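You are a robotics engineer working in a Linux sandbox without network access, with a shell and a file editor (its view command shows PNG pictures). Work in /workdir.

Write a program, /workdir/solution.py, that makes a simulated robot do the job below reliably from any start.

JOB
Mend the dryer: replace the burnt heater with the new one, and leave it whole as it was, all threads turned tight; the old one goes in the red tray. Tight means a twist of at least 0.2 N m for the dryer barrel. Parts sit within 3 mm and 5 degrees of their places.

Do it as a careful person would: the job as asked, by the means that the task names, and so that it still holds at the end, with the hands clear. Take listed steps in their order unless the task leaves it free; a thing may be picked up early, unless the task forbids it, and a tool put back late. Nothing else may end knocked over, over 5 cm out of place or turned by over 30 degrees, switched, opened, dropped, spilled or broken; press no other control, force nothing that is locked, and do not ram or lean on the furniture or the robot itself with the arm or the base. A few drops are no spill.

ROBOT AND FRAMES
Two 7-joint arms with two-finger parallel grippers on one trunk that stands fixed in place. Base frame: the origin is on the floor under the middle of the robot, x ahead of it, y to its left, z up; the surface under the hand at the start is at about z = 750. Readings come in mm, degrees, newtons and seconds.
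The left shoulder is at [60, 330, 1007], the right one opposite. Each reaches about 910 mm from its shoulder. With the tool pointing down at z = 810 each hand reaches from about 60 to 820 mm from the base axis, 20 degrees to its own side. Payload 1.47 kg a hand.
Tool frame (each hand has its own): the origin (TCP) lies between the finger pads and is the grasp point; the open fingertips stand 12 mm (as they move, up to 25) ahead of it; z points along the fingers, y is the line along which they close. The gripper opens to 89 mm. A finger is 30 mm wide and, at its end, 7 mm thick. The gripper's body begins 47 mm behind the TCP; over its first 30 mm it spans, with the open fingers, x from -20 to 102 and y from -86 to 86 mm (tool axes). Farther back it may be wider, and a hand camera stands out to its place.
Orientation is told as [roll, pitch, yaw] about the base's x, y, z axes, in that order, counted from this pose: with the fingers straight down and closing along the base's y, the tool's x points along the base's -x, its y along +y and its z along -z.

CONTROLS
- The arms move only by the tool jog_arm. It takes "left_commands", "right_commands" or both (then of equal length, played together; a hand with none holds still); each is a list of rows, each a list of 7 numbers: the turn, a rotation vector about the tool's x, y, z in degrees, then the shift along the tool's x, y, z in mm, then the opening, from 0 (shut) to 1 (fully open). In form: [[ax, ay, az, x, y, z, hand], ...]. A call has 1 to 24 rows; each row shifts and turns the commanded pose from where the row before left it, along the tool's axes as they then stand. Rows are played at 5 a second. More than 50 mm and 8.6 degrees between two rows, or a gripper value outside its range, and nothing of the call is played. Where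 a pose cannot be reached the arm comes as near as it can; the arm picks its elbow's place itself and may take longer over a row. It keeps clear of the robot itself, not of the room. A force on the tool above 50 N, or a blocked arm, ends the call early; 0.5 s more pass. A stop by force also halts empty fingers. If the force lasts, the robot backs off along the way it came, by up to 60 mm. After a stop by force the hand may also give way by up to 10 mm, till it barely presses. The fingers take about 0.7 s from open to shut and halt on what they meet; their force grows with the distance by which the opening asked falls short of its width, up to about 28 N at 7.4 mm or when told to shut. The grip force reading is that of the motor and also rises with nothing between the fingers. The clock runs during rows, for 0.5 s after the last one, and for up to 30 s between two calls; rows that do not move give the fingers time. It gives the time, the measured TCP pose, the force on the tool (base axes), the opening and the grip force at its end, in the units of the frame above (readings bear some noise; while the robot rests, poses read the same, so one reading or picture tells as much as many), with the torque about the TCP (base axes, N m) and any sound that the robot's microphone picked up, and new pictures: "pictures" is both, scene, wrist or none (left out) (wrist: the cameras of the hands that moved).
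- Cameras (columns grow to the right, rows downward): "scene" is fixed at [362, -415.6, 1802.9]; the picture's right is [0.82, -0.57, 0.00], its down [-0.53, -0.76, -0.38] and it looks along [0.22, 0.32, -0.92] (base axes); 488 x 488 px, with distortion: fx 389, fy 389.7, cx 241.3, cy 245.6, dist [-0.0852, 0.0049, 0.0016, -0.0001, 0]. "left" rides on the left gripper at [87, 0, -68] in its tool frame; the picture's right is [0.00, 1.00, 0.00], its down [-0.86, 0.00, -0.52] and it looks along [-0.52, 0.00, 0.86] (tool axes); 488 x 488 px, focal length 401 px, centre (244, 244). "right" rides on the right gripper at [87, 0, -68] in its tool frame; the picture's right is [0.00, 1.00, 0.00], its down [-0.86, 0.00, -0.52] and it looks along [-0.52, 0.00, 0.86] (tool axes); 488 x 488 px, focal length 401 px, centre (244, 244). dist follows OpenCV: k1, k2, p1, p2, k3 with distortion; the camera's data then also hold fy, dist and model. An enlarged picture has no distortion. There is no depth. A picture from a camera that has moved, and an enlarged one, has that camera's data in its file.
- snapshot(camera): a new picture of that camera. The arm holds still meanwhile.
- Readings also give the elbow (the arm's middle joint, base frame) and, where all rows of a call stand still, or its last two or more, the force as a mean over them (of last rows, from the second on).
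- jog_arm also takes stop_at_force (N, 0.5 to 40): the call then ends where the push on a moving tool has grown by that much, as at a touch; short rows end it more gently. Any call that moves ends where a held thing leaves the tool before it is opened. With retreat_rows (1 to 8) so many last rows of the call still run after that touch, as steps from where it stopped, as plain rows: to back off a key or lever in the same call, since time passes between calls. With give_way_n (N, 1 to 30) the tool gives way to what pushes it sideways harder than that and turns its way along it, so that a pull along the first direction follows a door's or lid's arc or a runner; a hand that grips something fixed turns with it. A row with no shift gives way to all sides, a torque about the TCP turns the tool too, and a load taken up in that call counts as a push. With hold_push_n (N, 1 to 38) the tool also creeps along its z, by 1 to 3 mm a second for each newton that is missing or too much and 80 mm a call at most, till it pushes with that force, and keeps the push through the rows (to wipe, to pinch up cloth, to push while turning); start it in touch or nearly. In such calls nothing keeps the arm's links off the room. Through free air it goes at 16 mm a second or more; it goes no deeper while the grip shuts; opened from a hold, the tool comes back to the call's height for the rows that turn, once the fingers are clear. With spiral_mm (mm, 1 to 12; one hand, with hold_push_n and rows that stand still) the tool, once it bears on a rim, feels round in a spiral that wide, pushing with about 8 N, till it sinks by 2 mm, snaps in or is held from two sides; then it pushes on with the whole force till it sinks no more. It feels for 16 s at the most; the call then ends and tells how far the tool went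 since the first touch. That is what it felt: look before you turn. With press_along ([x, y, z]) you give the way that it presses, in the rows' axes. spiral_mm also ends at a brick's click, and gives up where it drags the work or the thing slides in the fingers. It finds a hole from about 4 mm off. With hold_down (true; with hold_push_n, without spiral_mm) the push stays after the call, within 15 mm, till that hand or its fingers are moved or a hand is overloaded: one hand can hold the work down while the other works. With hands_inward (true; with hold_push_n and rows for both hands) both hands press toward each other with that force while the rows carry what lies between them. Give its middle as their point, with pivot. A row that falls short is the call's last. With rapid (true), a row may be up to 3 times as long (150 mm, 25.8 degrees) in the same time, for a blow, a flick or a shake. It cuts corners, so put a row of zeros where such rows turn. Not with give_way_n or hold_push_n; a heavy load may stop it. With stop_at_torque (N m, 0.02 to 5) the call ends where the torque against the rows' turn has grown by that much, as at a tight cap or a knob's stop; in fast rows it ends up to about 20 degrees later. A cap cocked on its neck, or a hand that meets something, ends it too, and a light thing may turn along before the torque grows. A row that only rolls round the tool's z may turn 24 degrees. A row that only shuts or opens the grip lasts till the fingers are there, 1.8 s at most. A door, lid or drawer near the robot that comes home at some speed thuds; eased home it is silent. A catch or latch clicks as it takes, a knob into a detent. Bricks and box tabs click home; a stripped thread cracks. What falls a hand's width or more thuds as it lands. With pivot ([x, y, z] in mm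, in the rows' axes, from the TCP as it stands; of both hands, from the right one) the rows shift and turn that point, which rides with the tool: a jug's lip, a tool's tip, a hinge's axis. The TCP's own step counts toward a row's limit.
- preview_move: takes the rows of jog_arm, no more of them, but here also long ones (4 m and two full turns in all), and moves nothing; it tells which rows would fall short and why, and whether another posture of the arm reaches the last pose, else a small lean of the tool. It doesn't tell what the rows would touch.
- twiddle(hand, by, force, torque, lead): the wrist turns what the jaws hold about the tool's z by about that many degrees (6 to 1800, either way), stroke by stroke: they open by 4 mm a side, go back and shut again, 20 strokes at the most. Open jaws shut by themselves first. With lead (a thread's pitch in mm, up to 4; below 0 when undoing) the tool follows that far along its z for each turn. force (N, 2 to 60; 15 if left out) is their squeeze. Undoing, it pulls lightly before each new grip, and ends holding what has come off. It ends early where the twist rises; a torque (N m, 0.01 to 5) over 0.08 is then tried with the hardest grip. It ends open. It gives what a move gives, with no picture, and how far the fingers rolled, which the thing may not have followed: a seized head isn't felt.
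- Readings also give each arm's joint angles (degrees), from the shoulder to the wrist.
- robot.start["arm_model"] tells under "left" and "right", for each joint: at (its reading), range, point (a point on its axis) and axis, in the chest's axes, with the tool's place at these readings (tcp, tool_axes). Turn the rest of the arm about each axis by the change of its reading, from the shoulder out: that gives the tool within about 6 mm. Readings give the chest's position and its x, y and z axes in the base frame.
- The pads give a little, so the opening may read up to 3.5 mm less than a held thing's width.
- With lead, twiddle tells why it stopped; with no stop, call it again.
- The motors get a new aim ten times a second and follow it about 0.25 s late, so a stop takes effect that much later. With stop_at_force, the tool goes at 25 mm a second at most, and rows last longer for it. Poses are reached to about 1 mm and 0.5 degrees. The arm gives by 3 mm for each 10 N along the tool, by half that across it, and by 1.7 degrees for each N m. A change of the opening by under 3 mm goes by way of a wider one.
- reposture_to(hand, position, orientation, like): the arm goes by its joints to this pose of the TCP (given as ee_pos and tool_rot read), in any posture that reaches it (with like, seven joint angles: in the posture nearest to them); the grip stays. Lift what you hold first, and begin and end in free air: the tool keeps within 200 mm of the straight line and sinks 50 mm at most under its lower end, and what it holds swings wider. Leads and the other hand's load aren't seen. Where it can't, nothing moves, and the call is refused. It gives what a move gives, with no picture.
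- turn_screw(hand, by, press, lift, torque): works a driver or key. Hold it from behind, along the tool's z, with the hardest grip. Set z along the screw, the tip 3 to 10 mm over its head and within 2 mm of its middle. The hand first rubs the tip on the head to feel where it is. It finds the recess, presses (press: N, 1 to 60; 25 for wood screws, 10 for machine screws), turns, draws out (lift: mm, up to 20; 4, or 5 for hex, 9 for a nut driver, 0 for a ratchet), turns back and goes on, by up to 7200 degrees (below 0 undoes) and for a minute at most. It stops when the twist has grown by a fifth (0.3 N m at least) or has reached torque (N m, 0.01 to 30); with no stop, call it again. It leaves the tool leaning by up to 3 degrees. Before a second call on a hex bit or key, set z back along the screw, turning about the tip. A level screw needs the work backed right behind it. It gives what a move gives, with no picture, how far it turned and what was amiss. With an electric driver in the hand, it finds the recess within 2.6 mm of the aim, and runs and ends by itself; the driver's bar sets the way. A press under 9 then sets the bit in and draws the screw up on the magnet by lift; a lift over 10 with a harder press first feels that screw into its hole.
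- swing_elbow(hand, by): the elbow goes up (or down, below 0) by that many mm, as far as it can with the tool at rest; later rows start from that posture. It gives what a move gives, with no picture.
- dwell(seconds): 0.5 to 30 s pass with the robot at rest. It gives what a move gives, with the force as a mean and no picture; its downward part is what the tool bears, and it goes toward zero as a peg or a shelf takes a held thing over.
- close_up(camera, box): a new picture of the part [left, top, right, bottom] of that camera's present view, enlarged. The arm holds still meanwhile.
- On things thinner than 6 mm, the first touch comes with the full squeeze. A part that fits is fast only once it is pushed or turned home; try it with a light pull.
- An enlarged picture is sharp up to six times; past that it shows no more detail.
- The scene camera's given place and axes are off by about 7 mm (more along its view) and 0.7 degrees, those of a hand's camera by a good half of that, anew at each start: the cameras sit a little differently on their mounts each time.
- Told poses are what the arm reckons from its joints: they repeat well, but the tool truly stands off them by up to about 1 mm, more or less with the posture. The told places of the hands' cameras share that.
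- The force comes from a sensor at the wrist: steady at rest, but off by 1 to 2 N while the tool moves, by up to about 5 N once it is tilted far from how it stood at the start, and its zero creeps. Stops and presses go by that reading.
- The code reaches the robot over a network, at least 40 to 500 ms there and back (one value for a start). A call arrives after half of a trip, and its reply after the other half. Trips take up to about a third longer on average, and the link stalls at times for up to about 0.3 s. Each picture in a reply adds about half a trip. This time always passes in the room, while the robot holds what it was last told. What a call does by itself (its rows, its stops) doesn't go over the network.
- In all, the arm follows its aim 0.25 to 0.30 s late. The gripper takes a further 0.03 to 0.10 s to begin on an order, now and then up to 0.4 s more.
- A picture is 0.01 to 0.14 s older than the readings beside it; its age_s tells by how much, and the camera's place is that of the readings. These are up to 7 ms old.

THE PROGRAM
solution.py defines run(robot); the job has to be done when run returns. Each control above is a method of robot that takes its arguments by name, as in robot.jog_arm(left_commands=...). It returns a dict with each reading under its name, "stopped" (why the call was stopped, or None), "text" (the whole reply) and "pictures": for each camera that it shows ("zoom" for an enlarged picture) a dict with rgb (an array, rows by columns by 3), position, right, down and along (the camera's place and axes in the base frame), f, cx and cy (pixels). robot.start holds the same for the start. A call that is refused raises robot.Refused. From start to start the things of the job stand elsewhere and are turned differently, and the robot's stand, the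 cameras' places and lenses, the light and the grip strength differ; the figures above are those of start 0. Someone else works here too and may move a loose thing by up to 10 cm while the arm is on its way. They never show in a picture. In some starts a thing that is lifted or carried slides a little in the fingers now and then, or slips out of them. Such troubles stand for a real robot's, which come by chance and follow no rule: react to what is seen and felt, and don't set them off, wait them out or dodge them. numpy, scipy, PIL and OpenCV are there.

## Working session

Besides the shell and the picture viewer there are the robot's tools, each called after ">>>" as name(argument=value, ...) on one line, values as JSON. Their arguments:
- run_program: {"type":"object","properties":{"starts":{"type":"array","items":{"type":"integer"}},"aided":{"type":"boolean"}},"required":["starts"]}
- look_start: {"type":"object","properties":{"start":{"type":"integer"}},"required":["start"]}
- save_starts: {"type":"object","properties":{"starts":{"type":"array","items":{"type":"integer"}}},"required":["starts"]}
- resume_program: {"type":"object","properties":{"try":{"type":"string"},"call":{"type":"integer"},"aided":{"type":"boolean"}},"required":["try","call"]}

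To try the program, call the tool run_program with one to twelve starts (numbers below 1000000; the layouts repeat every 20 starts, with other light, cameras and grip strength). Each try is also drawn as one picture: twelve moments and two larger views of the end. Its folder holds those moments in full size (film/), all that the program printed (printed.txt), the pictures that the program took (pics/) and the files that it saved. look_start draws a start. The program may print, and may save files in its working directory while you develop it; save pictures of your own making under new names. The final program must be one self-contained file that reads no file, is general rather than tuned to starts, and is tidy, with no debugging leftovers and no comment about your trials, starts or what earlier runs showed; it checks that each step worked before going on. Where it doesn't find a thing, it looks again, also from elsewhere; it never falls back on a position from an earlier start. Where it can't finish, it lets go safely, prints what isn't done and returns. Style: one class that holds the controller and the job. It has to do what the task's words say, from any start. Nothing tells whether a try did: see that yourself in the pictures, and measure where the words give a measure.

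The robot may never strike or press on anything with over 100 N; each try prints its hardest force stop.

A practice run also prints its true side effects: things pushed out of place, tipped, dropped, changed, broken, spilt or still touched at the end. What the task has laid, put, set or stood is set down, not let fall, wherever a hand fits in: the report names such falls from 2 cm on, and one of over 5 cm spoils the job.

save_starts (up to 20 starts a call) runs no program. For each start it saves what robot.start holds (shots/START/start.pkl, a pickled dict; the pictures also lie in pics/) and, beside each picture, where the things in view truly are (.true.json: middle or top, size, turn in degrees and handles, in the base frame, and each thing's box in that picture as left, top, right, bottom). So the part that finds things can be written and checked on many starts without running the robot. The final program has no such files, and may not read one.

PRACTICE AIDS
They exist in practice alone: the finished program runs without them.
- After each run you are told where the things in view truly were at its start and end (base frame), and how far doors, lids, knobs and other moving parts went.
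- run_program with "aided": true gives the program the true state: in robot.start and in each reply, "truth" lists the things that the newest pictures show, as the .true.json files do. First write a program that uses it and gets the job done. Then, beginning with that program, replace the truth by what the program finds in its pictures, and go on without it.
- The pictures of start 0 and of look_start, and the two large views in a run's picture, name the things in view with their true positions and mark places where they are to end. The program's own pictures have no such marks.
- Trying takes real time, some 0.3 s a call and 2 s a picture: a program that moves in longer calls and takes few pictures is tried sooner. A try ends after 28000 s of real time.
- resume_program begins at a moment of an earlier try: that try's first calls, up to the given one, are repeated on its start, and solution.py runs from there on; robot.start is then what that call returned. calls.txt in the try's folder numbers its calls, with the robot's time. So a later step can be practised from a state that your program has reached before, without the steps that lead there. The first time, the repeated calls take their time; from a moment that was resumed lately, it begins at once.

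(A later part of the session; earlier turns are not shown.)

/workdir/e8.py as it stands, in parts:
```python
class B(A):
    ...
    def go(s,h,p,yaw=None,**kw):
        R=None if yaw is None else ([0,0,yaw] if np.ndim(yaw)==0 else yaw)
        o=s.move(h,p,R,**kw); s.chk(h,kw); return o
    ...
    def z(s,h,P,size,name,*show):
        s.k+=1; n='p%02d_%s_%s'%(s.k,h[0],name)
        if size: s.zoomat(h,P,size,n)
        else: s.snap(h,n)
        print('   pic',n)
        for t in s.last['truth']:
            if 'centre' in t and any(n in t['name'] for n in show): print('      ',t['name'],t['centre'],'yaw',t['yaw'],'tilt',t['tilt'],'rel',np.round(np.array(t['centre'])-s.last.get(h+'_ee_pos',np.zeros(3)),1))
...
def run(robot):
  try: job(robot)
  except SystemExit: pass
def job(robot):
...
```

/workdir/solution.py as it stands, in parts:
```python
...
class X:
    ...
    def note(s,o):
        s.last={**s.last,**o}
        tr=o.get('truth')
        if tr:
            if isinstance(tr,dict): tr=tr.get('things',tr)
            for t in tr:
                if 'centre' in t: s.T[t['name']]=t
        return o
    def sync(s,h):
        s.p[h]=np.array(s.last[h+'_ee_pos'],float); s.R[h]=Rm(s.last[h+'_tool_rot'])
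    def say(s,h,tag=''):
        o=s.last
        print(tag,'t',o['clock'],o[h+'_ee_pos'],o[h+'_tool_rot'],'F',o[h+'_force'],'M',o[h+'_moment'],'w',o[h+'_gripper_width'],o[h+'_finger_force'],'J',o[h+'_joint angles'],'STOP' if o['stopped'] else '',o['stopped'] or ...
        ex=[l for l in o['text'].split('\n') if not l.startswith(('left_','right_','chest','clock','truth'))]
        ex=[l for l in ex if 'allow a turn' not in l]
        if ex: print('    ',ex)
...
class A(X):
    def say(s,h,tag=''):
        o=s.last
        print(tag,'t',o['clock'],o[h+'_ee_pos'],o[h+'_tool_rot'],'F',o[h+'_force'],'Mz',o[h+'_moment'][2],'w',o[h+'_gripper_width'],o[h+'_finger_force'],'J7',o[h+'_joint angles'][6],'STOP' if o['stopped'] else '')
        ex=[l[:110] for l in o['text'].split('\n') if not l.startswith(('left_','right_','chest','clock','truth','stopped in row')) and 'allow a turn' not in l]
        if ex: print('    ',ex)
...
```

```bash
cd /workdir; ls; ls runs; cat libA.py; cat e8.py; cat mo.py; cat mk.sh
```

```text
e1.py
e2.py
e3.py
e4.py
e5.py
e6.py
e7.py
e8.py
lib.py
libA.py
m_left.jpg
m_right.jpg
m_scene.jpg
mk.sh
mo.py
pics
runs
shots
show.py
solution.py
start0
v.png
002_start3
003_start3
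004_start0
005_start0
006_start0
007_start0
008_start2
009_start2
010_start1
010_start10
010_start16
010_start5
011_start1
011_start10
011_start16
011_start5
import numpy as np, cv2, pickle, json
from scipy.spatial.transform import Rotation as Rot
R0=np.diag([-1.,1.,-1.])
def Rm(rpy): return Rot.from_euler('xyz',rpy,degrees=True).as_matrix()@R0
class X:
    def __init__(s,robot):
        s.r=robot; s.last=robot.start; s.n=0
        s.p={h:np.array(s.last[h+'_ee_pos'],float) for h in('left','right')}
        s.R={h:Rm(s.last[h+'_tool_rot']) for h in('left','right')}
        s.g={h:min(1,s.last[h+'_gripper_width']/88.7) for h in('left','right')}
        s.T={}; s.note(s.last)
    def note(s,o):
        s.last={**s.last,**o}
        tr=o.get('truth')
        if tr:
            if isinstance(tr,dict): tr=tr.get('things',tr)
            for t in tr:
                if 'centre' in t: s.T[t['name']]=t
        return o
    def sync(s,h):
        s.p[h]=np.array(s.last[h+'_ee_pos'],float); s.R[h]=Rm(s.last[h+'_tool_rot'])
    def say(s,h,tag=''):
        o=s.last
        print(tag,'t',o['clock'],o[h+'_ee_pos'],o[h+'_tool_rot'],'F',o[h+'_force'],'M',o[h+'_moment'],'w',o[h+'_gripper_width'],o[h+'_finger_force'],'J',o[h+'_joint angles'],'STOP' if o['stopped'] else '',o['stopped'] or '')
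        ex=[l for l in o['text'].split('\n') if not l.startswith(('left_','right_','chest','clock','truth'))]
        ex=[l for l in ex if 'allow a turn' not in l]
        if ex: print('    ',ex)
    def move(s,h,p=None,rpy=None,g=None,step=40,ang=8,hold=0,tag='',**kw):
        p=s.p[h] if p is None else np.array(p,float)
        R=s.R[h] if rpy is None else (Rm(rpy) if np.ndim(rpy)==1 else rpy)
        if g is not None: s.g[h]=g
        rv=Rot.from_matrix(s.R[h].T@R).as_rotvec(degrees=True)
        n=int(max(1,np.ceil(np.linalg.norm(p-s.p[h])/step),np.ceil(np.linalg.norm(rv)/ang)))
        d=(p-s.p[h])/n; Rc=s.R[h].copy(); rows=[]
        dR=Rot.from_rotvec(rv/n,degrees=True).as_matrix()
        for i in range(n):
            rows.append([*map(float,rv/n),*map(float,Rc.T@d),s.g[h]]); Rc=Rc@dR
        rows+=[[0,0,0,0,0,0,s.g[h]]]*hold
        for i in range(0,len(rows),24):
            o=s.note(s.r.jog_arm(**{h+'_commands':rows[i:i+24]},**kw))
            if o['stopped']: break
        s.p[h]=p; s.R[h]=R
        if o['stopped'] or 'out of reach' in o['text'] or 'hold_push_n' in kw or 'give_way_n' in kw: s.sync(h)
        s.say(h,tag or 'move')
        return o
    def save(s,pic,name):
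        cv2.imwrite(name+'.png',pic['rgb'][...,::-1]); pickle.dump((pic,s.T,{k:v for k,v in s.last.items() if k!='pictures'}),open(name+'.pkl','wb'))
    def snap(s,cam,name):
        o=s.note(s.r.snapshot(camera=cam)); s.save(o['pictures'][cam],name); return o['pictures'][cam]
    def zoom(s,cam,box,name):
        o=s.note(s.r.close_up(camera=cam,box=[int(b) for b in box])); s.save(o['pictures']['zoom'],name); return o['pictures']['zoom']
    def campix(s,h,P):
        R=Rm(s.last[h+'_tool_rot']); c=np.array(s.last[h+'_ee_pos'])+R@[87,0,-68]
        v=R.T@(np.array(P,float)-c)
        z=v@[-.516,0,.8565]
        return 244+401*v[1]/z, 244+401*(v@[-.8565,0,-.516])/z, z
    def zoomat(s,h,P,size,name):
        u,v,z=s.campix(h,P); r=401*size/2/z
        u=np.clip(u,r,488-r); v=np.clip(v,r,488-r)
        return s.zoom(h,[u-r,v-r,u+r,v+r],name)
    def grip(s,h,g,hold=0):
        s.g[h]=g; s.note(s.r.jog_arm(**{h+'_commands':[[0,0,0,0,0,0,g]]*(1+hold)})); s.say(h,'grip')
    def tw(s,h,**kw):
        o=s.note(s.r.twiddle(hand=h,**kw)); s.sync(h); s.say(h,'twiddle %s'%kw); return o
    def tr(s,*names,cam='scene'):
        if cam: s.note(s.r.snapshot(camera=cam))
        for t in s.last['truth']:
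            if 'centre' in t and any(n in t['name'] for n in names): print('      ',t['name'],t['centre'],t['size'],'yaw',t['yaw'],'tilt',t['tilt'],t['foot_top_z'])
class A(X):
    def say(s,h,tag=''):
        o=s.last
        print(tag,'t',o['clock'],o[h+'_ee_pos'],o[h+'_tool_rot'],'F',o[h+'_force'],'Mz',o[h+'_moment'][2],'w',o[h+'_gripper_width'],o[h+'_finger_force'],'J7',o[h+'_joint angles'][6],'STOP' if o['stopped'] else '')
        ex=[l[:110] for l in o['text'].split('\n') if not l.startswith(('left_','right_','chest','clock','truth','stopped in row')) and 'allow a turn' not in l]
        if ex: print('    ',ex)
    def go(s,h,p,yaw=None,**kw):
        s.sync(h); return s.move(h,p,None if yaw is None else [0,0,yaw],**kw)
    def roll(s,h,deg,step=20,dz=0,**kw):
        n=int(np.ceil(abs(deg)/step)); rows=[[0,0,-deg/n,0,0,-dz/n,s.g[h]]]*n
        for i in range(0,n,24):
            o=s.note(s.r.jog_arm(**{h+'_commands':rows[i:i+24]},**kw))
            if o['stopped']: break
        s.sync(h); s.say(h,'roll %g'%deg); return o
    def see(s,h,*names):
        s.tr(*names,cam=h); return s.T
    def put(s,h,xy,z,yaw,g=.8,f=4):
        s.go(h,[*xy,z+14],yaw); s.go(h,[*xy,z-6],yaw,stop_at_force=f,step=2,tag='down'); s.grip(h,g)
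class B(A):
    k=0
    def go(s,h,p,yaw=None,**kw):
        R=None if yaw is None else ([0,0,yaw] if np.ndim(yaw)==0 else yaw)
        o=s.move(h,p,R,**kw); s.chk(h,kw); return o
    def chk(s,h,kw={}):
        if 'out of reach' in s.last['text'] or (s.last['stopped'] and not any(k.startswith('stop') for k in kw)) or np.linalg.norm(s.p[h]-s.last[h+'_ee_pos'])>6: print('ABORT',s.last['text'][-400:]); raise SystemExit
    def roll(s,h,deg,step=24,**kw):
        n=int(np.ceil(abs(deg)/step)); rows=[[0,0,-deg/n,0,0,0,s.g[h]]]*n
        for i in range(0,n,24):
            o=s.note(s.r.jog_arm(**{h+'_commands':rows[i:i+24]},**kw))
            if o['stopped']: break
        s.R[h]=Rot.from_euler('z',deg,degrees=True).as_matrix()@s.R[h]
        if o['stopped']: s.R[h]=Rm(s.last[h+'_tool_rot'])
        s.say(h,'roll %g'%deg); s.chk(h,kw); return o
    def z(s,h,P,size,name,*show):
        s.k+=1; n='p%02d_%s_%s'%(s.k,h[0],name)
        if size: s.zoomat(h,P,size,n)
        else: s.snap(h,n)
        print('   pic',n)
        for t in s.last['truth']:
            if 'centre' in t and any(n in t['name'] for n in show): print('      ',t['name'],t['centre'],'yaw',t['yaw'],'tilt',t['tilt'],'rel',np.round(np.array(t['centre'])-s.last.get(h+'_ee_pos',np.zeros(3)),1))
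    def held(s,h,name):
        if s.last[h+'_gripper_width']<25:
            print('LOST',name); s.z('scene',0,0,'lost',name); s.z(h,0,0,'lost',name); s.note(s.r.dwell(seconds=3)); s.z('scene',0,0,'lost',name); raise SystemExit
    def xy(s,n): return np.array(s.T[n]['centre'][:2])
def run(robot):
  try: job(robot)
  except SystemExit: pass
def job(robot):
    x=B(robot); h='right'
    D=x.xy('dryer nozzle')
    P1=D+[-85,-345]; P2=D+[-85,-225]; LP=[D[0]-80,D[1]+280,1040]
    x.go('right',[D[0]-80,D[1]-260,1040],0); x.z('right',0,0,'survey')
    for h,sg in(('left',1),('right',-1)):
        x.go(h,[*D,1000],0,hold=1); x.z(h,[*D,860],170,'cal')
        x.go(h,[*D,950],0,hold=1); x.z(h,[*D,890],130,'cal')
        for k in range(2):
            x.roll(h,120*sg); x.z(h,[*D,890],130,'cal')
        if h=='left':
            x.roll(h,-240); x.go(h,[*D,1000]); x.go(h,LP); x.z(h,0,0,'survey')
    x.roll(h,-30)
    x.go(h,[*D,880],g=.85,step=20,hold=2)
    for k in range(4):
        x.grip(h,0)
        x.roll(h,270 if k<3 else 285)
        if k<3:
            x.grip(h,.85); x.roll(h,-270); x.go(h,[*D,881.5+1.5*k])
    x.go(h,[*D,900],step=5); x.roll(h,-15); x.go(h,[*D,970],step=14); x.held(h,'barrel')
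    x.go(h,[*P1,970],0,step=30); x.held(h,'barrel'); x.go(h,[*P1,842],step=30,hold=1); x.held(h,'barrel'); x.z(h,0,0,'heldbarrel','barrel','nozzle')
    x.go(h,[*P1,815],stop_at_force=4,step=2,tag='down'); x.grip(h,1)
    x.go(h,[*P1,930]); x.go(h,[*D,915],0,hold=1); x.z(h,[*D,860],110,'stack','grille','shield'); D=x.xy('front grille')
    x.go(h,[*D,860],0,g=.8,step=20,hold=2); x.grip(h,0)
    x.go(h,[*D,868],0,step=4); x.note(robot.dwell(seconds=4)); x.z(h,[*D,830],100,'lifted','shield','burnt')
    x.go(h,[*D,918],0,step=10); x.held(h,'shield'); x.go(h,[*P2,918],0,step=30); x.held(h,'shield'); x.go(h,[*P2,808],step=30,hold=1); x.held(h,'shield'); x.z(h,0,0,'heldshield','shield','grille')
    x.go(h,[*P2,780],stop_at_force=4,step=2,tag='down'); x.grip(h,.8)
    x.go(h,[*P2,910]); x.go(h,[*D,900],0,hold=1); x.z(h,[*D,840],100,'old','burnt'); D=x.xy('burnt heater'); x.go(h,[*D,853],0,step=20,hold=2); x.grip(h,0)
    x.go(h,[*D,885],0,step=8); x.held(h,'burnt'); x.z(h,[*D,830],110,'heldold','burnt')
    TR=x.xy('red tray')
    x.go(h,[*TR,885],0,step=30); x.held(h,'burnt'); x.z(h,0,0,'tray','burnt','red tray'); TR=x.xy('red tray'); x.go(h,[*TR,808],0,step=20); x.held(h,'burnt')
    x.go(h,[*TR,780],stop_at_force=4,step=2,tag='down'); x.grip(h,.7)
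    x.go(h,[*TR,930],0,g=1); x.z(h,0,0,'intray','burnt','red tray'); x.go(h,[P2[0],P2[1]-60,950],0); x.z(h,0,0,'parked','shield','grille','barrel')
    h='left'
    H=x.T['new heater']['centre']; print('heater was',H)
    x.go(h,[H[0],H[1],900],0,hold=1); x.z(h,0,0,'newwide','new h'); t=x.T['new heater']; H=t['centre']
    yaw=(t['yaw']+90)%60
    x.go(h,[H[0],H[1],845],yaw+60,g=.8,hold=1); x.z(h,H,100,'new','new h'); x.roll(h,-60); x.z(h,H,100,'new','new h'); H=x.T['new heater']['centre']
    x.go(h,[H[0],H[1],H[2]+15],yaw,step=15,hold=2); x.grip(h,0)
    x.go(h,[H[0],H[1],880],yaw,step=20); x.held(h,'new h'); x.go(h,[*D,880],0,step=30,hold=2); x.held(h,'new h'); x.z(h,[*D,842],120,'heldnew','new h','body')
    off=np.array(x.T['new heater']['centre'])-x.last[h+'_ee_pos']; t=x.T['new heater']; print('fin error',(t['yaw']+90+30)%60-30)
    x.go(h,[*(D-off[:2]),880],hold=1); x.go(h,[*(D-off[:2]),840],stop_at_force=8,step=2,tag='down'); x.grip(h,.7)
    x.go(h,[*D,900],0,hold=1); x.z(h,[*D,840],100,'newin','new h','body'); x.go(h,LP,0)
    h='right'
    x.go(h,[*P2,850],0,hold=1); x.z(h,[*P2,790],120,'shield','shield','grille'); P2=x.xy('heat shield')
    x.go(h,[*P2,850],0,g=.8); x.go(h,[*P2,793],0,step=20,hold=2); x.grip(h,0); x.go(h,[*P2,918],0,step=20); x.held(h,'shield')
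    D=x.xy('new heater')
    x.go(h,[*D,918],0,step=30,hold=2); x.held(h,'shield'); x.z(h,0,0,'hovershield','shield','grille','new h'); x.go(h,[*D,850],0,stop_at_force=8,step=3,tag='down'); x.grip(h,.8)
    x.go(h,[*D,915],0,hold=1); x.z(h,[*D,860],110,'stack','shield','grille','new h'); D=x.xy('front grille')
    x.go(h,[*P1,930],0,g=1); x.go(h,[*P1,900],0,hold=1); x.z(h,[*P1,825],150,'barrel','barrel','nozzle'); P1=x.xy('dryer barrel')
    x.go(h,[*P1,900],0); x.go(h,[*P1,826],0,step=20,hold=2); x.grip(h,0); x.go(h,[*P1,970],0,step=20); x.held(h,'barrel')
    x.go(h,[*D,970],0,step=30,hold=2); x.held(h,'barrel'); x.z(h,0,0,'hoverbarrel','barrel','nozzle','grille'); x.go(h,[*D,878],0,stop_at_force=5,step=4,tag='down')
    z=x.p[h][2]; x.z(h,0,0,'onthread','barrel')
    for k in range(4):
        x.go(h,[*D,z-1.5*(k+1)])
        o=x.roll(h,-270 if k<3 else -235,stop_at_torque=0.2)
        if o['stopped'] or k==3: break
        x.grip(h,.85); x.roll(h,270); x.grip(h,0)
    for k in range(30):
        x.roll(h,-4)
        if x.last[h+'_moment'][2]>.33: break
    x.grip(h,.85); x.go(h,[*D,960],step=20); x.z(h,[*D,890],130,'end','barrel','nozzle','body','grille')
import cv2,numpy as np,sys,glob,os
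d=sys.argv[1]; cols=int(sys.argv[2]); names=sys.argv[3:]
S=int(os.environ.get('S',488)); G=float(os.environ.get('G',0.75))
fs=[]
for n in names:
    f=sorted(glob.glob(os.path.join(d,n if n.endswith('.png') else n+'.png')))
    fs+=f
I=[]
for f in fs:
    im=cv2.resize(cv2.imread(f),(S,S),interpolation=cv2.INTER_CUBIC if S>488 else cv2.INTER_AREA)
    im=(255*(im/255.)**G).astype(np.uint8)
    cv2.putText(im,os.path.basename(f)[:-4],(4,14),0,0.5,(0,255,255),1); I.append(im)
while len(I)%cols: I.append(np.zeros((S,S,3),np.uint8))
cv2.imwrite('/workdir/v.png',np.vstack([np.hstack(I[i:i+cols]) for i in range(0,len(I),cols)]))
#!/bin/bash
cat libA.py $1 > solution.py
```

View /workdir/start0/pics/000_scene.png

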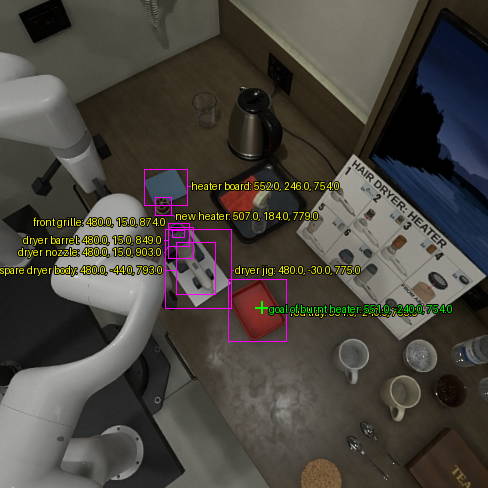

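```bash
cd /workdir; ls runs/011_start5; S=390 python mo.py runs/011_start5 4 'p0*' 'p10*' 'p11*' 'p12*'
```

```text
calls.txt
film
film.png
p01_r_survey.pkl
p01_r_survey.png
p02_l_cal.pkl
p02_l_cal.png
p03_l_cal.pkl
p03_l_cal.png
p04_l_cal.pkl
p04_l_cal.png
p05_l_cal.pkl
p05_l_cal.png
p06_l_survey.pkl
p06_l_survey.png
p07_r_cal.pkl
p07_r_cal.png
p08_r_cal.pkl
p08_r_cal.png
p09_r_cal.pkl
p09_r_cal.png
p10_r_cal.pkl
p10_r_cal.png
p11_r_heldbarrel.pkl
p11_r_heldbarrel.png
p12_r_stack.pkl
p12_r_stack.png
p13_r_lifted.pkl
p13_r_lifted.png
p14_r_heldshield.pkl
p14_r_heldshield.png
p15_r_old.pkl
p15_r_old.png
p16_r_heldold.pkl
p16_r_heldold.png
p17_r_tray.pkl
p17_r_tray.png
p18_r_intray.pkl
p18_r_intray.png
p19_r_parked.pkl
p19_r_parked.png
p20_l_newwide.pkl
p20_l_newwide.png
p21_l_new.pkl
p21_l_new.png
p22_l_new.pkl
p22_l_new.png
p23_l_heldnew.pkl
p23_l_heldnew.png
p24_l_newin.pkl
p24_l_newin.png
p25_r_shield.pkl
p25_r_shield.png
p26_r_hovershield.pkl
p26_r_hovershield.png
p27_r_stack.pkl
p27_r_stack.png
p28_r_barrel.pkl
p28_r_barrel.png
p29_r_hoverbarrel.pkl
p29_r_hoverbarrel.png
p30_r_onthread.pkl
p30_r_onthread.png
p31_r_end.pkl
p31_r_end.png
pics
printed.txt
solution.py
```

View /workdir/v.png

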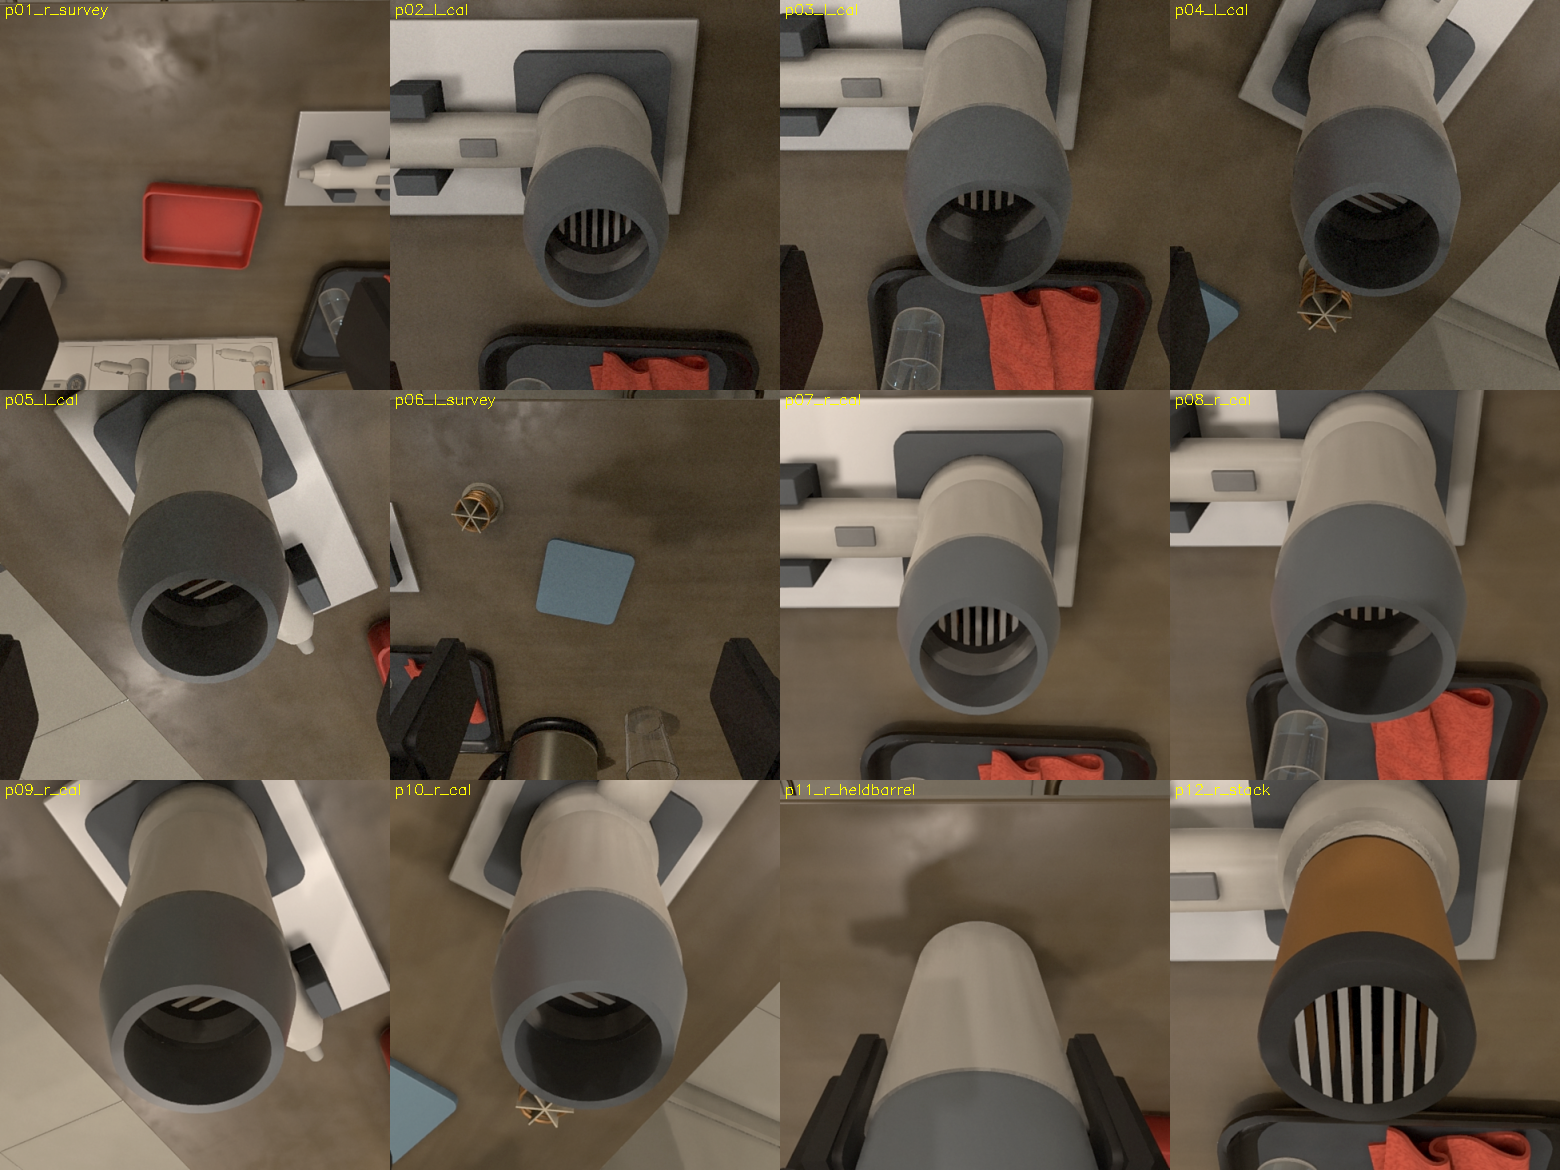

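```bash
cd /workdir; S=312 python mo.py runs/011_start5 5 'p13*' 'p14*' 'p15*' 'p16*' 'p17*' 'p18*' 'p19*' 'p2*' 'p3*'; cat runs/011_start5/printed.txt | cut -c1-220 | grep -v '^ *\[' | sed -n 1,200p | grep -E 'pic|rel|down|grip' | head -120
```

```text
   pic p01_r_survey
   pic p02_l_cal
   pic p03_l_cal
   pic p04_l_cal
   pic p05_l_cal
   pic p06_l_survey
   pic p07_r_cal
   pic p08_r_cal
   pic p09_r_cal
   pic p10_r_cal
grip t 29.8 [629.7, 13.9, 880.5] [0.1, 0.1, 89.8] F [0.4, 0.3, 2.8] Mz -0.01 w 55.6 26.4 J7 99.0 
grip t 34.2 [629.1, 14.7, 881.6] [0.0, 0.2, 0.3] F [-0.2, 0.3, 0.4] Mz 0.0 w 76.0 0.1 J7 -158.7 
grip t 39.8 [629.3, 14.7, 882.0] [-0.1, 0.0, 89.9] F [-1.0, -0.2, 2.7] Mz -0.01 w 56.8 26.7 J7 98.8 
grip t 44.2 [629.1, 14.7, 883.3] [-0.1, 0.2, 0.7] F [-0.2, 0.0, -0.2] Mz 0.0 w 75.2 0.0 J7 -159.0 
grip t 50.0 [629.9, 14.7, 883.0] [-0.1, -0.1, 89.9] F [-0.9, 0.1, -0.2] Mz -0.01 w 55.6 26.4 J7 98.7 
grip t 54.0 [629.5, 14.0, 883.2] [-0.2, 0.0, 0.2] F [-0.2, 0.1, -0.1] Mz 0.0 w 76.0 0.0 J7 -158.6 
grip t 59.3 [629.4, 14.1, 884.9] [-0.1, 0.0, 90.0] F [0.1, 0.4, 0.3] Mz 0.0 w 56.8 27.0 J7 98.7 
   pic p11_r_heldbarrel
       dryer barrel [544.0, -331.0, 810.0] yaw -89.0 tilt 0 rel [ -0.2   0.3 -31.6]
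       dryer nozzle [544.0, -332.0, 864.0] yaw -89.0 tilt 0 rel [-0.2 -0.7 22.4]
down t 74.1 [544.5, -331.3, 826.3] [0.0, 0.0, 0.2] F [0.0, 0.1, 0.7] Mz 0.0 w 56.8 26.9 J7 -161.6 STOP
grip t 75.3 [544.5, -331.3, 826.2] [0.0, 0.0, 0.2] F [-0.3, 0.2, 0.3] Mz 0.0 w 88.8 0.1 J7 -161.6 
   pic p12_r_stack
       heat shield [630.0, 14.0, 844.0] yaw -89.0 tilt 0 rel [ -0.8  -0.6 -70.3]
       front grille [630.0, 14.0, 874.0] yaw -89.0 tilt 0 rel [ -0.8  -0.6 -40.3]
grip t 82.3 [631.2, 13.7, 859.8] [0.0, -0.1, -0.3] F [0.0, 0.1, 0.1] Mz -0.01 w 47.2 26.9 J7 -131.9 
   pic p13_r_lifted
       heat shield [630.0, 13.0, 852.0] yaw -89.0 tilt 0 rel [ -1.3  -0.5 -15.5]
       burnt heater [630.0, 14.0, 846.0] yaw -89.0 tilt 0 rel [ -1.3   0.5 -21.5]
   pic p14_r_heldshield
       heat shield [544.0, -210.0, 793.0] yaw -89.0 tilt 0 rel [ -1.3  -0.4 -14.9]
       front grille [544.0, -210.0, 822.0] yaw -89.0 tilt 0 rel [-1.3 -0.4 14.1]
down t 96.8 [546.2, -208.7, 793.0] [0.0, -0.1, -0.3] F [-0.3, 0.4, 0.2] Mz 0.0 w 47.2 26.2 J7 -142.5 STOP
grip t 97.8 [546.1, -209.9, 793.0] [0.0, -0.1, -0.3] F [-0.1, -0.1, 0.3] Mz 0.0 w 71.2 0.1 J7 -142.6 
   pic p15_r_old
       burnt heater [629.0, 14.0, 838.0] yaw -92.0 tilt 0 rel [ -0.2   0.4 -61.9]
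grip t 103.9 [628.4, 13.7, 853.2] [-0.1, 0.2, 0.2] F [-0.2, 0.5, 1.5] Mz -0.01 w 38.0 26.3 J7 -132.2 
   pic p16_r_heldold
       burnt heater [630.0, 12.0, 869.0] yaw -92.0 tilt 0 rel [  1.1  -0.3 -14.6]
   pic p17_r_tray
       burnt heater [717.0, -241.0, 869.0] yaw -92.0 tilt 0 rel [  0.7  -0.2 -14.8]
       red tray [716.0, -241.0, 765.0] yaw -96.0 tilt 0 rel [  -0.3   -0.2 -118.8]
down t 113.7 [716.1, -241.4, 793.2] [0.0, 0.2, 0.2] F [-0.2, -0.1, 0.9] Mz 0.0 w 38.0 27.4 J7 -154.7 STOP
grip t 114.8 [716.1, -241.4, 793.2] [0.0, 0.2, 0.2] F [-0.1, 0.0, 0.4] Mz 0.0 w 62.4 0.0 J7 -154.7 
   pic p18_r_intray
       burnt heater [717.0, -242.0, 778.0] yaw -92.0 tilt 0 rel [   1.2   -1.8 -152.5]
       red tray [716.0, -241.0, 765.0] yaw -96.0 tilt 0 rel [   0.2   -0.8 -165.5]
   pic p19_r_parked
       heat shield [545.0, -209.0, 777.0] yaw -89.0 tilt 0 rel [   0.3   60.6 -172.7]
       front grille [545.0, -209.0, 807.0] yaw -89.0 tilt 0 rel [   0.3   60.6 -142.7]
       dryer barrel [544.0, -332.0, 795.0] yaw -89.0 tilt 0 rel [  -0.7  -62.4 -154.7]
   pic p20_l_newwide
       new heater [573.0, 175.0, 774.0] yaw 142.0 tilt 0 rel [   0.5   -0.3 -124.9]
   pic p21_l_new
       new heater [573.0, 175.0, 774.0] yaw 142.0 tilt 0 rel [  0.7  -0.5 -71.5]
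   pic p22_l_new
       new heater [573.0, 175.0, 774.0] yaw 142.0 tilt 0 rel [  0.   -0.7 -71.5]
grip t 128.6 [572.5, 176.1, 789.3] [0.2, -0.2, 52.0] F [0.1, -0.2, 0.0] Mz -0.01 w 38.0 26.7 J7 -79.7 
   pic p23_l_heldnew
       new heater [628.0, 15.0, 865.0] yaw 90.0 tilt 0 rel [ -0.6   0.3 -14.9]
       spare dryer body [630.0, -44.0, 793.0] yaw -89.0 tilt 0 rel [  1.4 -58.7 -86.9]
down t 137.7 [629.8, 13.8, 853.2] [0.2, -0.1, 0.1] F [0.1, 0.1, 0.6] Mz 0.0 w 38.0 26.9 J7 -126.4 STOP
grip t 138.7 [629.8, 13.8, 853.2] [0.2, -0.1, 0.1] F [0.1, -0.2, 0.1] Mz 0.0 w 62.4 0.0 J7 -126.4 
   pic p24_l_newin
       new heater [629.0, 14.0, 838.0] yaw 90.0 tilt 0 rel [  0.7  -0.9 -61.9]
       spare dryer body [630.0, -44.0, 793.0] yaw -89.0 tilt 0 rel [   1.7  -58.9 -106.9]
   pic p25_r_shield
       heat shield [545.0, -209.0, 777.0] yaw -89.0 tilt 0 rel [  0.3   0.3 -72.5]
       front grille [545.0, -209.0, 807.0] yaw -89.0 tilt 0 rel [  0.3   0.3 -42.5]
grip t 148.6 [544.4, -208.4, 792.1] [0.0, -0.1, 0.1] F [0.1, 0.1, 0.0] Mz 0.0 w 47.2 26.7 J7 -144.5 
   pic p26_r_hovershield
       new heater [629.0, 14.0, 838.0] yaw 90.0 tilt 0 rel [  1.   -1.1 -80.7]
       heat shield [628.0, 15.0, 904.0] yaw -89.0 tilt 0 rel [  0.   -0.1 -14.7]
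       front grille [628.0, 15.0, 933.0] yaw -89.0 tilt 0 rel [ 0.  -0.1 14.3]
down t 158.7 [628.6, 15.0, 858.9] [0.0, -0.2, 0.1] F [-0.1, 0.1, 0.7] Mz 0.0 w 47.2 27.1 J7 -132.8 STOP
grip t 159.9 [628.6, 15.0, 858.8] [0.0, -0.1, 0.1] F [-0.2, 0.2, 0.1] Mz 0.0 w 71.2 0.1 J7 -132.8 
   pic p27_r_stack
       new heater [629.0, 14.0, 838.0] yaw 90.0 tilt 0 rel [  0.6   0.  -77.2]
       heat shield [629.0, 15.0, 844.0] yaw -89.0 tilt 0 rel [  0.6   1.  -71.2]
       front grille [629.0, 15.0, 874.0] yaw -89.0 tilt 0 rel [  0.6   1.  -41.2]
   pic p28_r_barrel
       dryer barrel [544.0, -332.0, 795.0] yaw -89.0 tilt 0 rel [  -0.9   -2.  -104.5]
       dryer nozzle [544.0, -332.0, 849.0] yaw -89.0 tilt 0 rel [ -0.9  -2.  -50.5]
grip t 169.1 [543.9, -331.7, 825.7] [0.1, 0.0, 0.0] F [0.1, -0.2, 0.3] Mz 0.0 w 56.8 26.7 J7 -164.9 
   pic p29_r_hoverbarrel
       front grille [629.0, 15.0, 874.0] yaw -89.0 tilt 0 rel [ -0.7   0.6 -96.1]
       dryer barrel [630.0, 15.0, 940.0] yaw -89.0 tilt 0 rel [  0.3   0.6 -30.1]
       dryer nozzle [630.0, 15.0, 994.0] yaw -89.0 tilt 0 rel [ 0.3  0.6 23.9]
down t 180.0 [629.1, 14.4, 885.8] [0.1, 0.0, 0.0] F [-0.9, -0.2, 0.9] Mz -0.03 w 56.8 26.8 J7 -131.5 STOP
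   pic p30_r_onthread
       dryer barrel [629.0, 14.0, 855.0] yaw -89.0 tilt 0 rel [ -0.1  -0.4 -30.8]
grip t 184.9 [629.0, 15.9, 884.2] [0.0, 0.0, 90.0] F [0.1, -0.5, 0.0] Mz -0.01 w 76.0 0.0 J7 121.8 
grip t 189.6 [628.9, 15.4, 884.3] [-0.1, -0.1, 0.2] F [-0.5, -0.5, -0.2] Mz 0.0 w 55.6 26.9 J7 -131.7 
grip t 194.6 [629.2, 15.8, 882.9] [0.0, 0.0, 89.9] F [0.1, 0.0, 0.4] Mz 0.0 w 76.0 0.1 J7 122.6 
grip t 199.3 [628.9, 15.5, 882.8] [0.2, 0.1, 0.0] F [-0.4, -1.0, -0.3] Mz 0.0 w 56.8 27.2 J7 -132.0 
grip t 204.1 [629.3, 15.3, 881.1] [0.2, 0.1, 89.9] F [-0.1, 0.3, 0.4] Mz -0.01 w 76.0 0.1 J7 122.3 
grip t 209.7 [629.1, 15.1, 881.2] [0.2, -0.1, 0.0] F [-0.6, -0.6, 3.0] Mz 0.0 w 55.6 26.8 J7 -131.9 
grip t 220.4 [629.2, 14.8, 878.5] [0.1, -0.1, 93.2] F [0.8, -0.1, 0.0] Mz -0.01 w 76.0 0.1 J7 118.8 
   pic p31_r_end
       front grille [629.0, 16.0, 874.0] yaw -90.0 tilt 0 rel [ -0.1   1.1 -85.2]
       dryer barrel [630.0, 15.0, 849.0] yaw -85.0 tilt 0 rel [ 9.000e-01  1.000e-01 -1.102e+02]
       dryer nozzle [630.0, 15.0, 903.0] yaw -85.0 tilt 0 rel [  0.9   0.1 -56.2]
       spare dryer body [629.0, -43.0, 793.0] yaw -90.0 tilt 0 rel [-1.000e-01 -5.790e+01 -1.662e+02]
```

View /workdir/v.png

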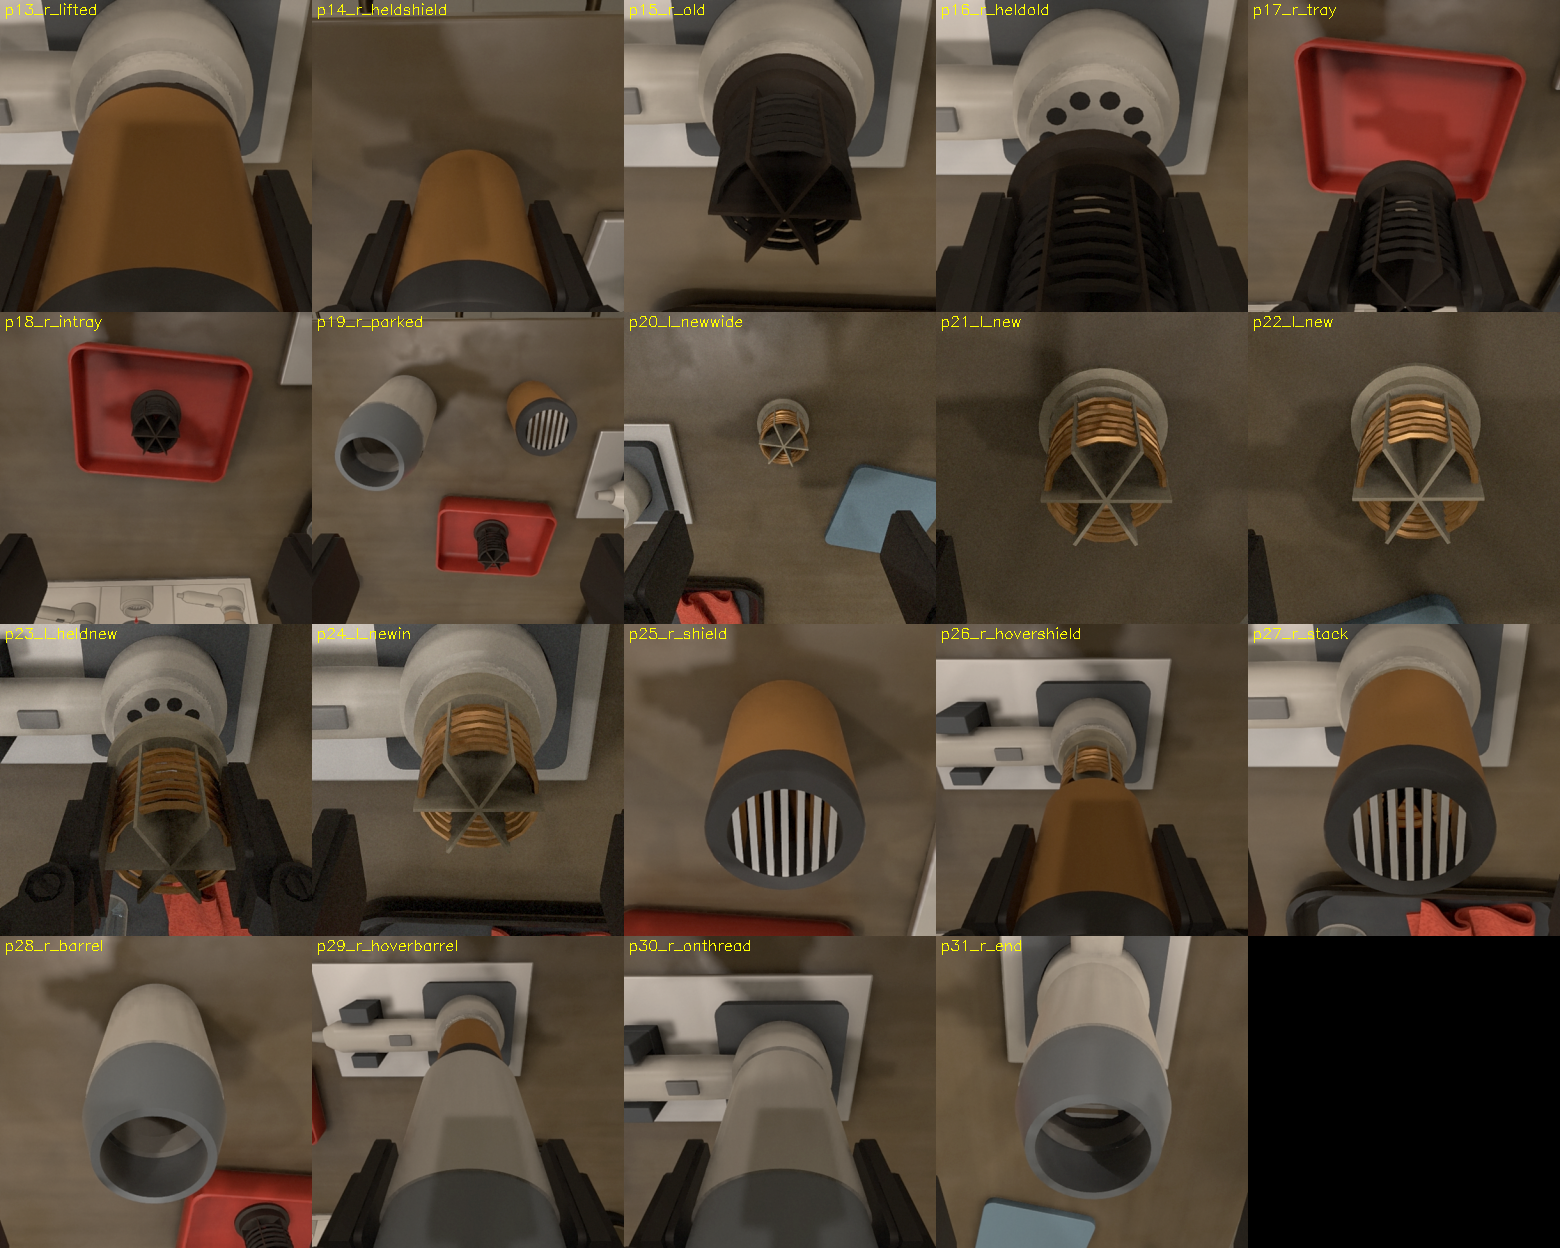

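```bash
cd /workdir; cp e8.py e9.py; python - <<'E'
s=open('e9.py').read()
s=s.replace("def run(robot):\n  try: job(robot)\n  except SystemExit: pass","import sys\ndef run(robot):\n  old=sys.stdout; sys.stdout=open('log.txt','w')\n  try: job(robot)\n  except SystemExit: pass\n  except Exception as e: print('EXC',repr(e))\n  sys.stdout.close(); sys.stdout=old")
s=s.replace("    z=x.p[h][2]; x.z(h,0,0,'onthread','barrel')","    z=x.p[h][2]; x.z(h,0,0,'onthread','barrel')\n    if z>889: print('NOTSEATED',z); x.go(h,[*D,878],0,hold_push_n=8,spiral_mm=3) if 0 else None; x.note(robot.jog_arm(right_commands=[[0,0,0,0,0,0,0]]*3,hold_push_n=8,spiral_mm=3)); x.sync(h); x.say(h,'spiral'); x.z(h,0,0,'spiral','barrel','grille','new h'); raise SystemExit")
open('e9.py','w').write(s)
E
./mk.sh e9.py; python -c "import ast;ast.parse(open('solution.py').read())"
```

```text
(no output)
```

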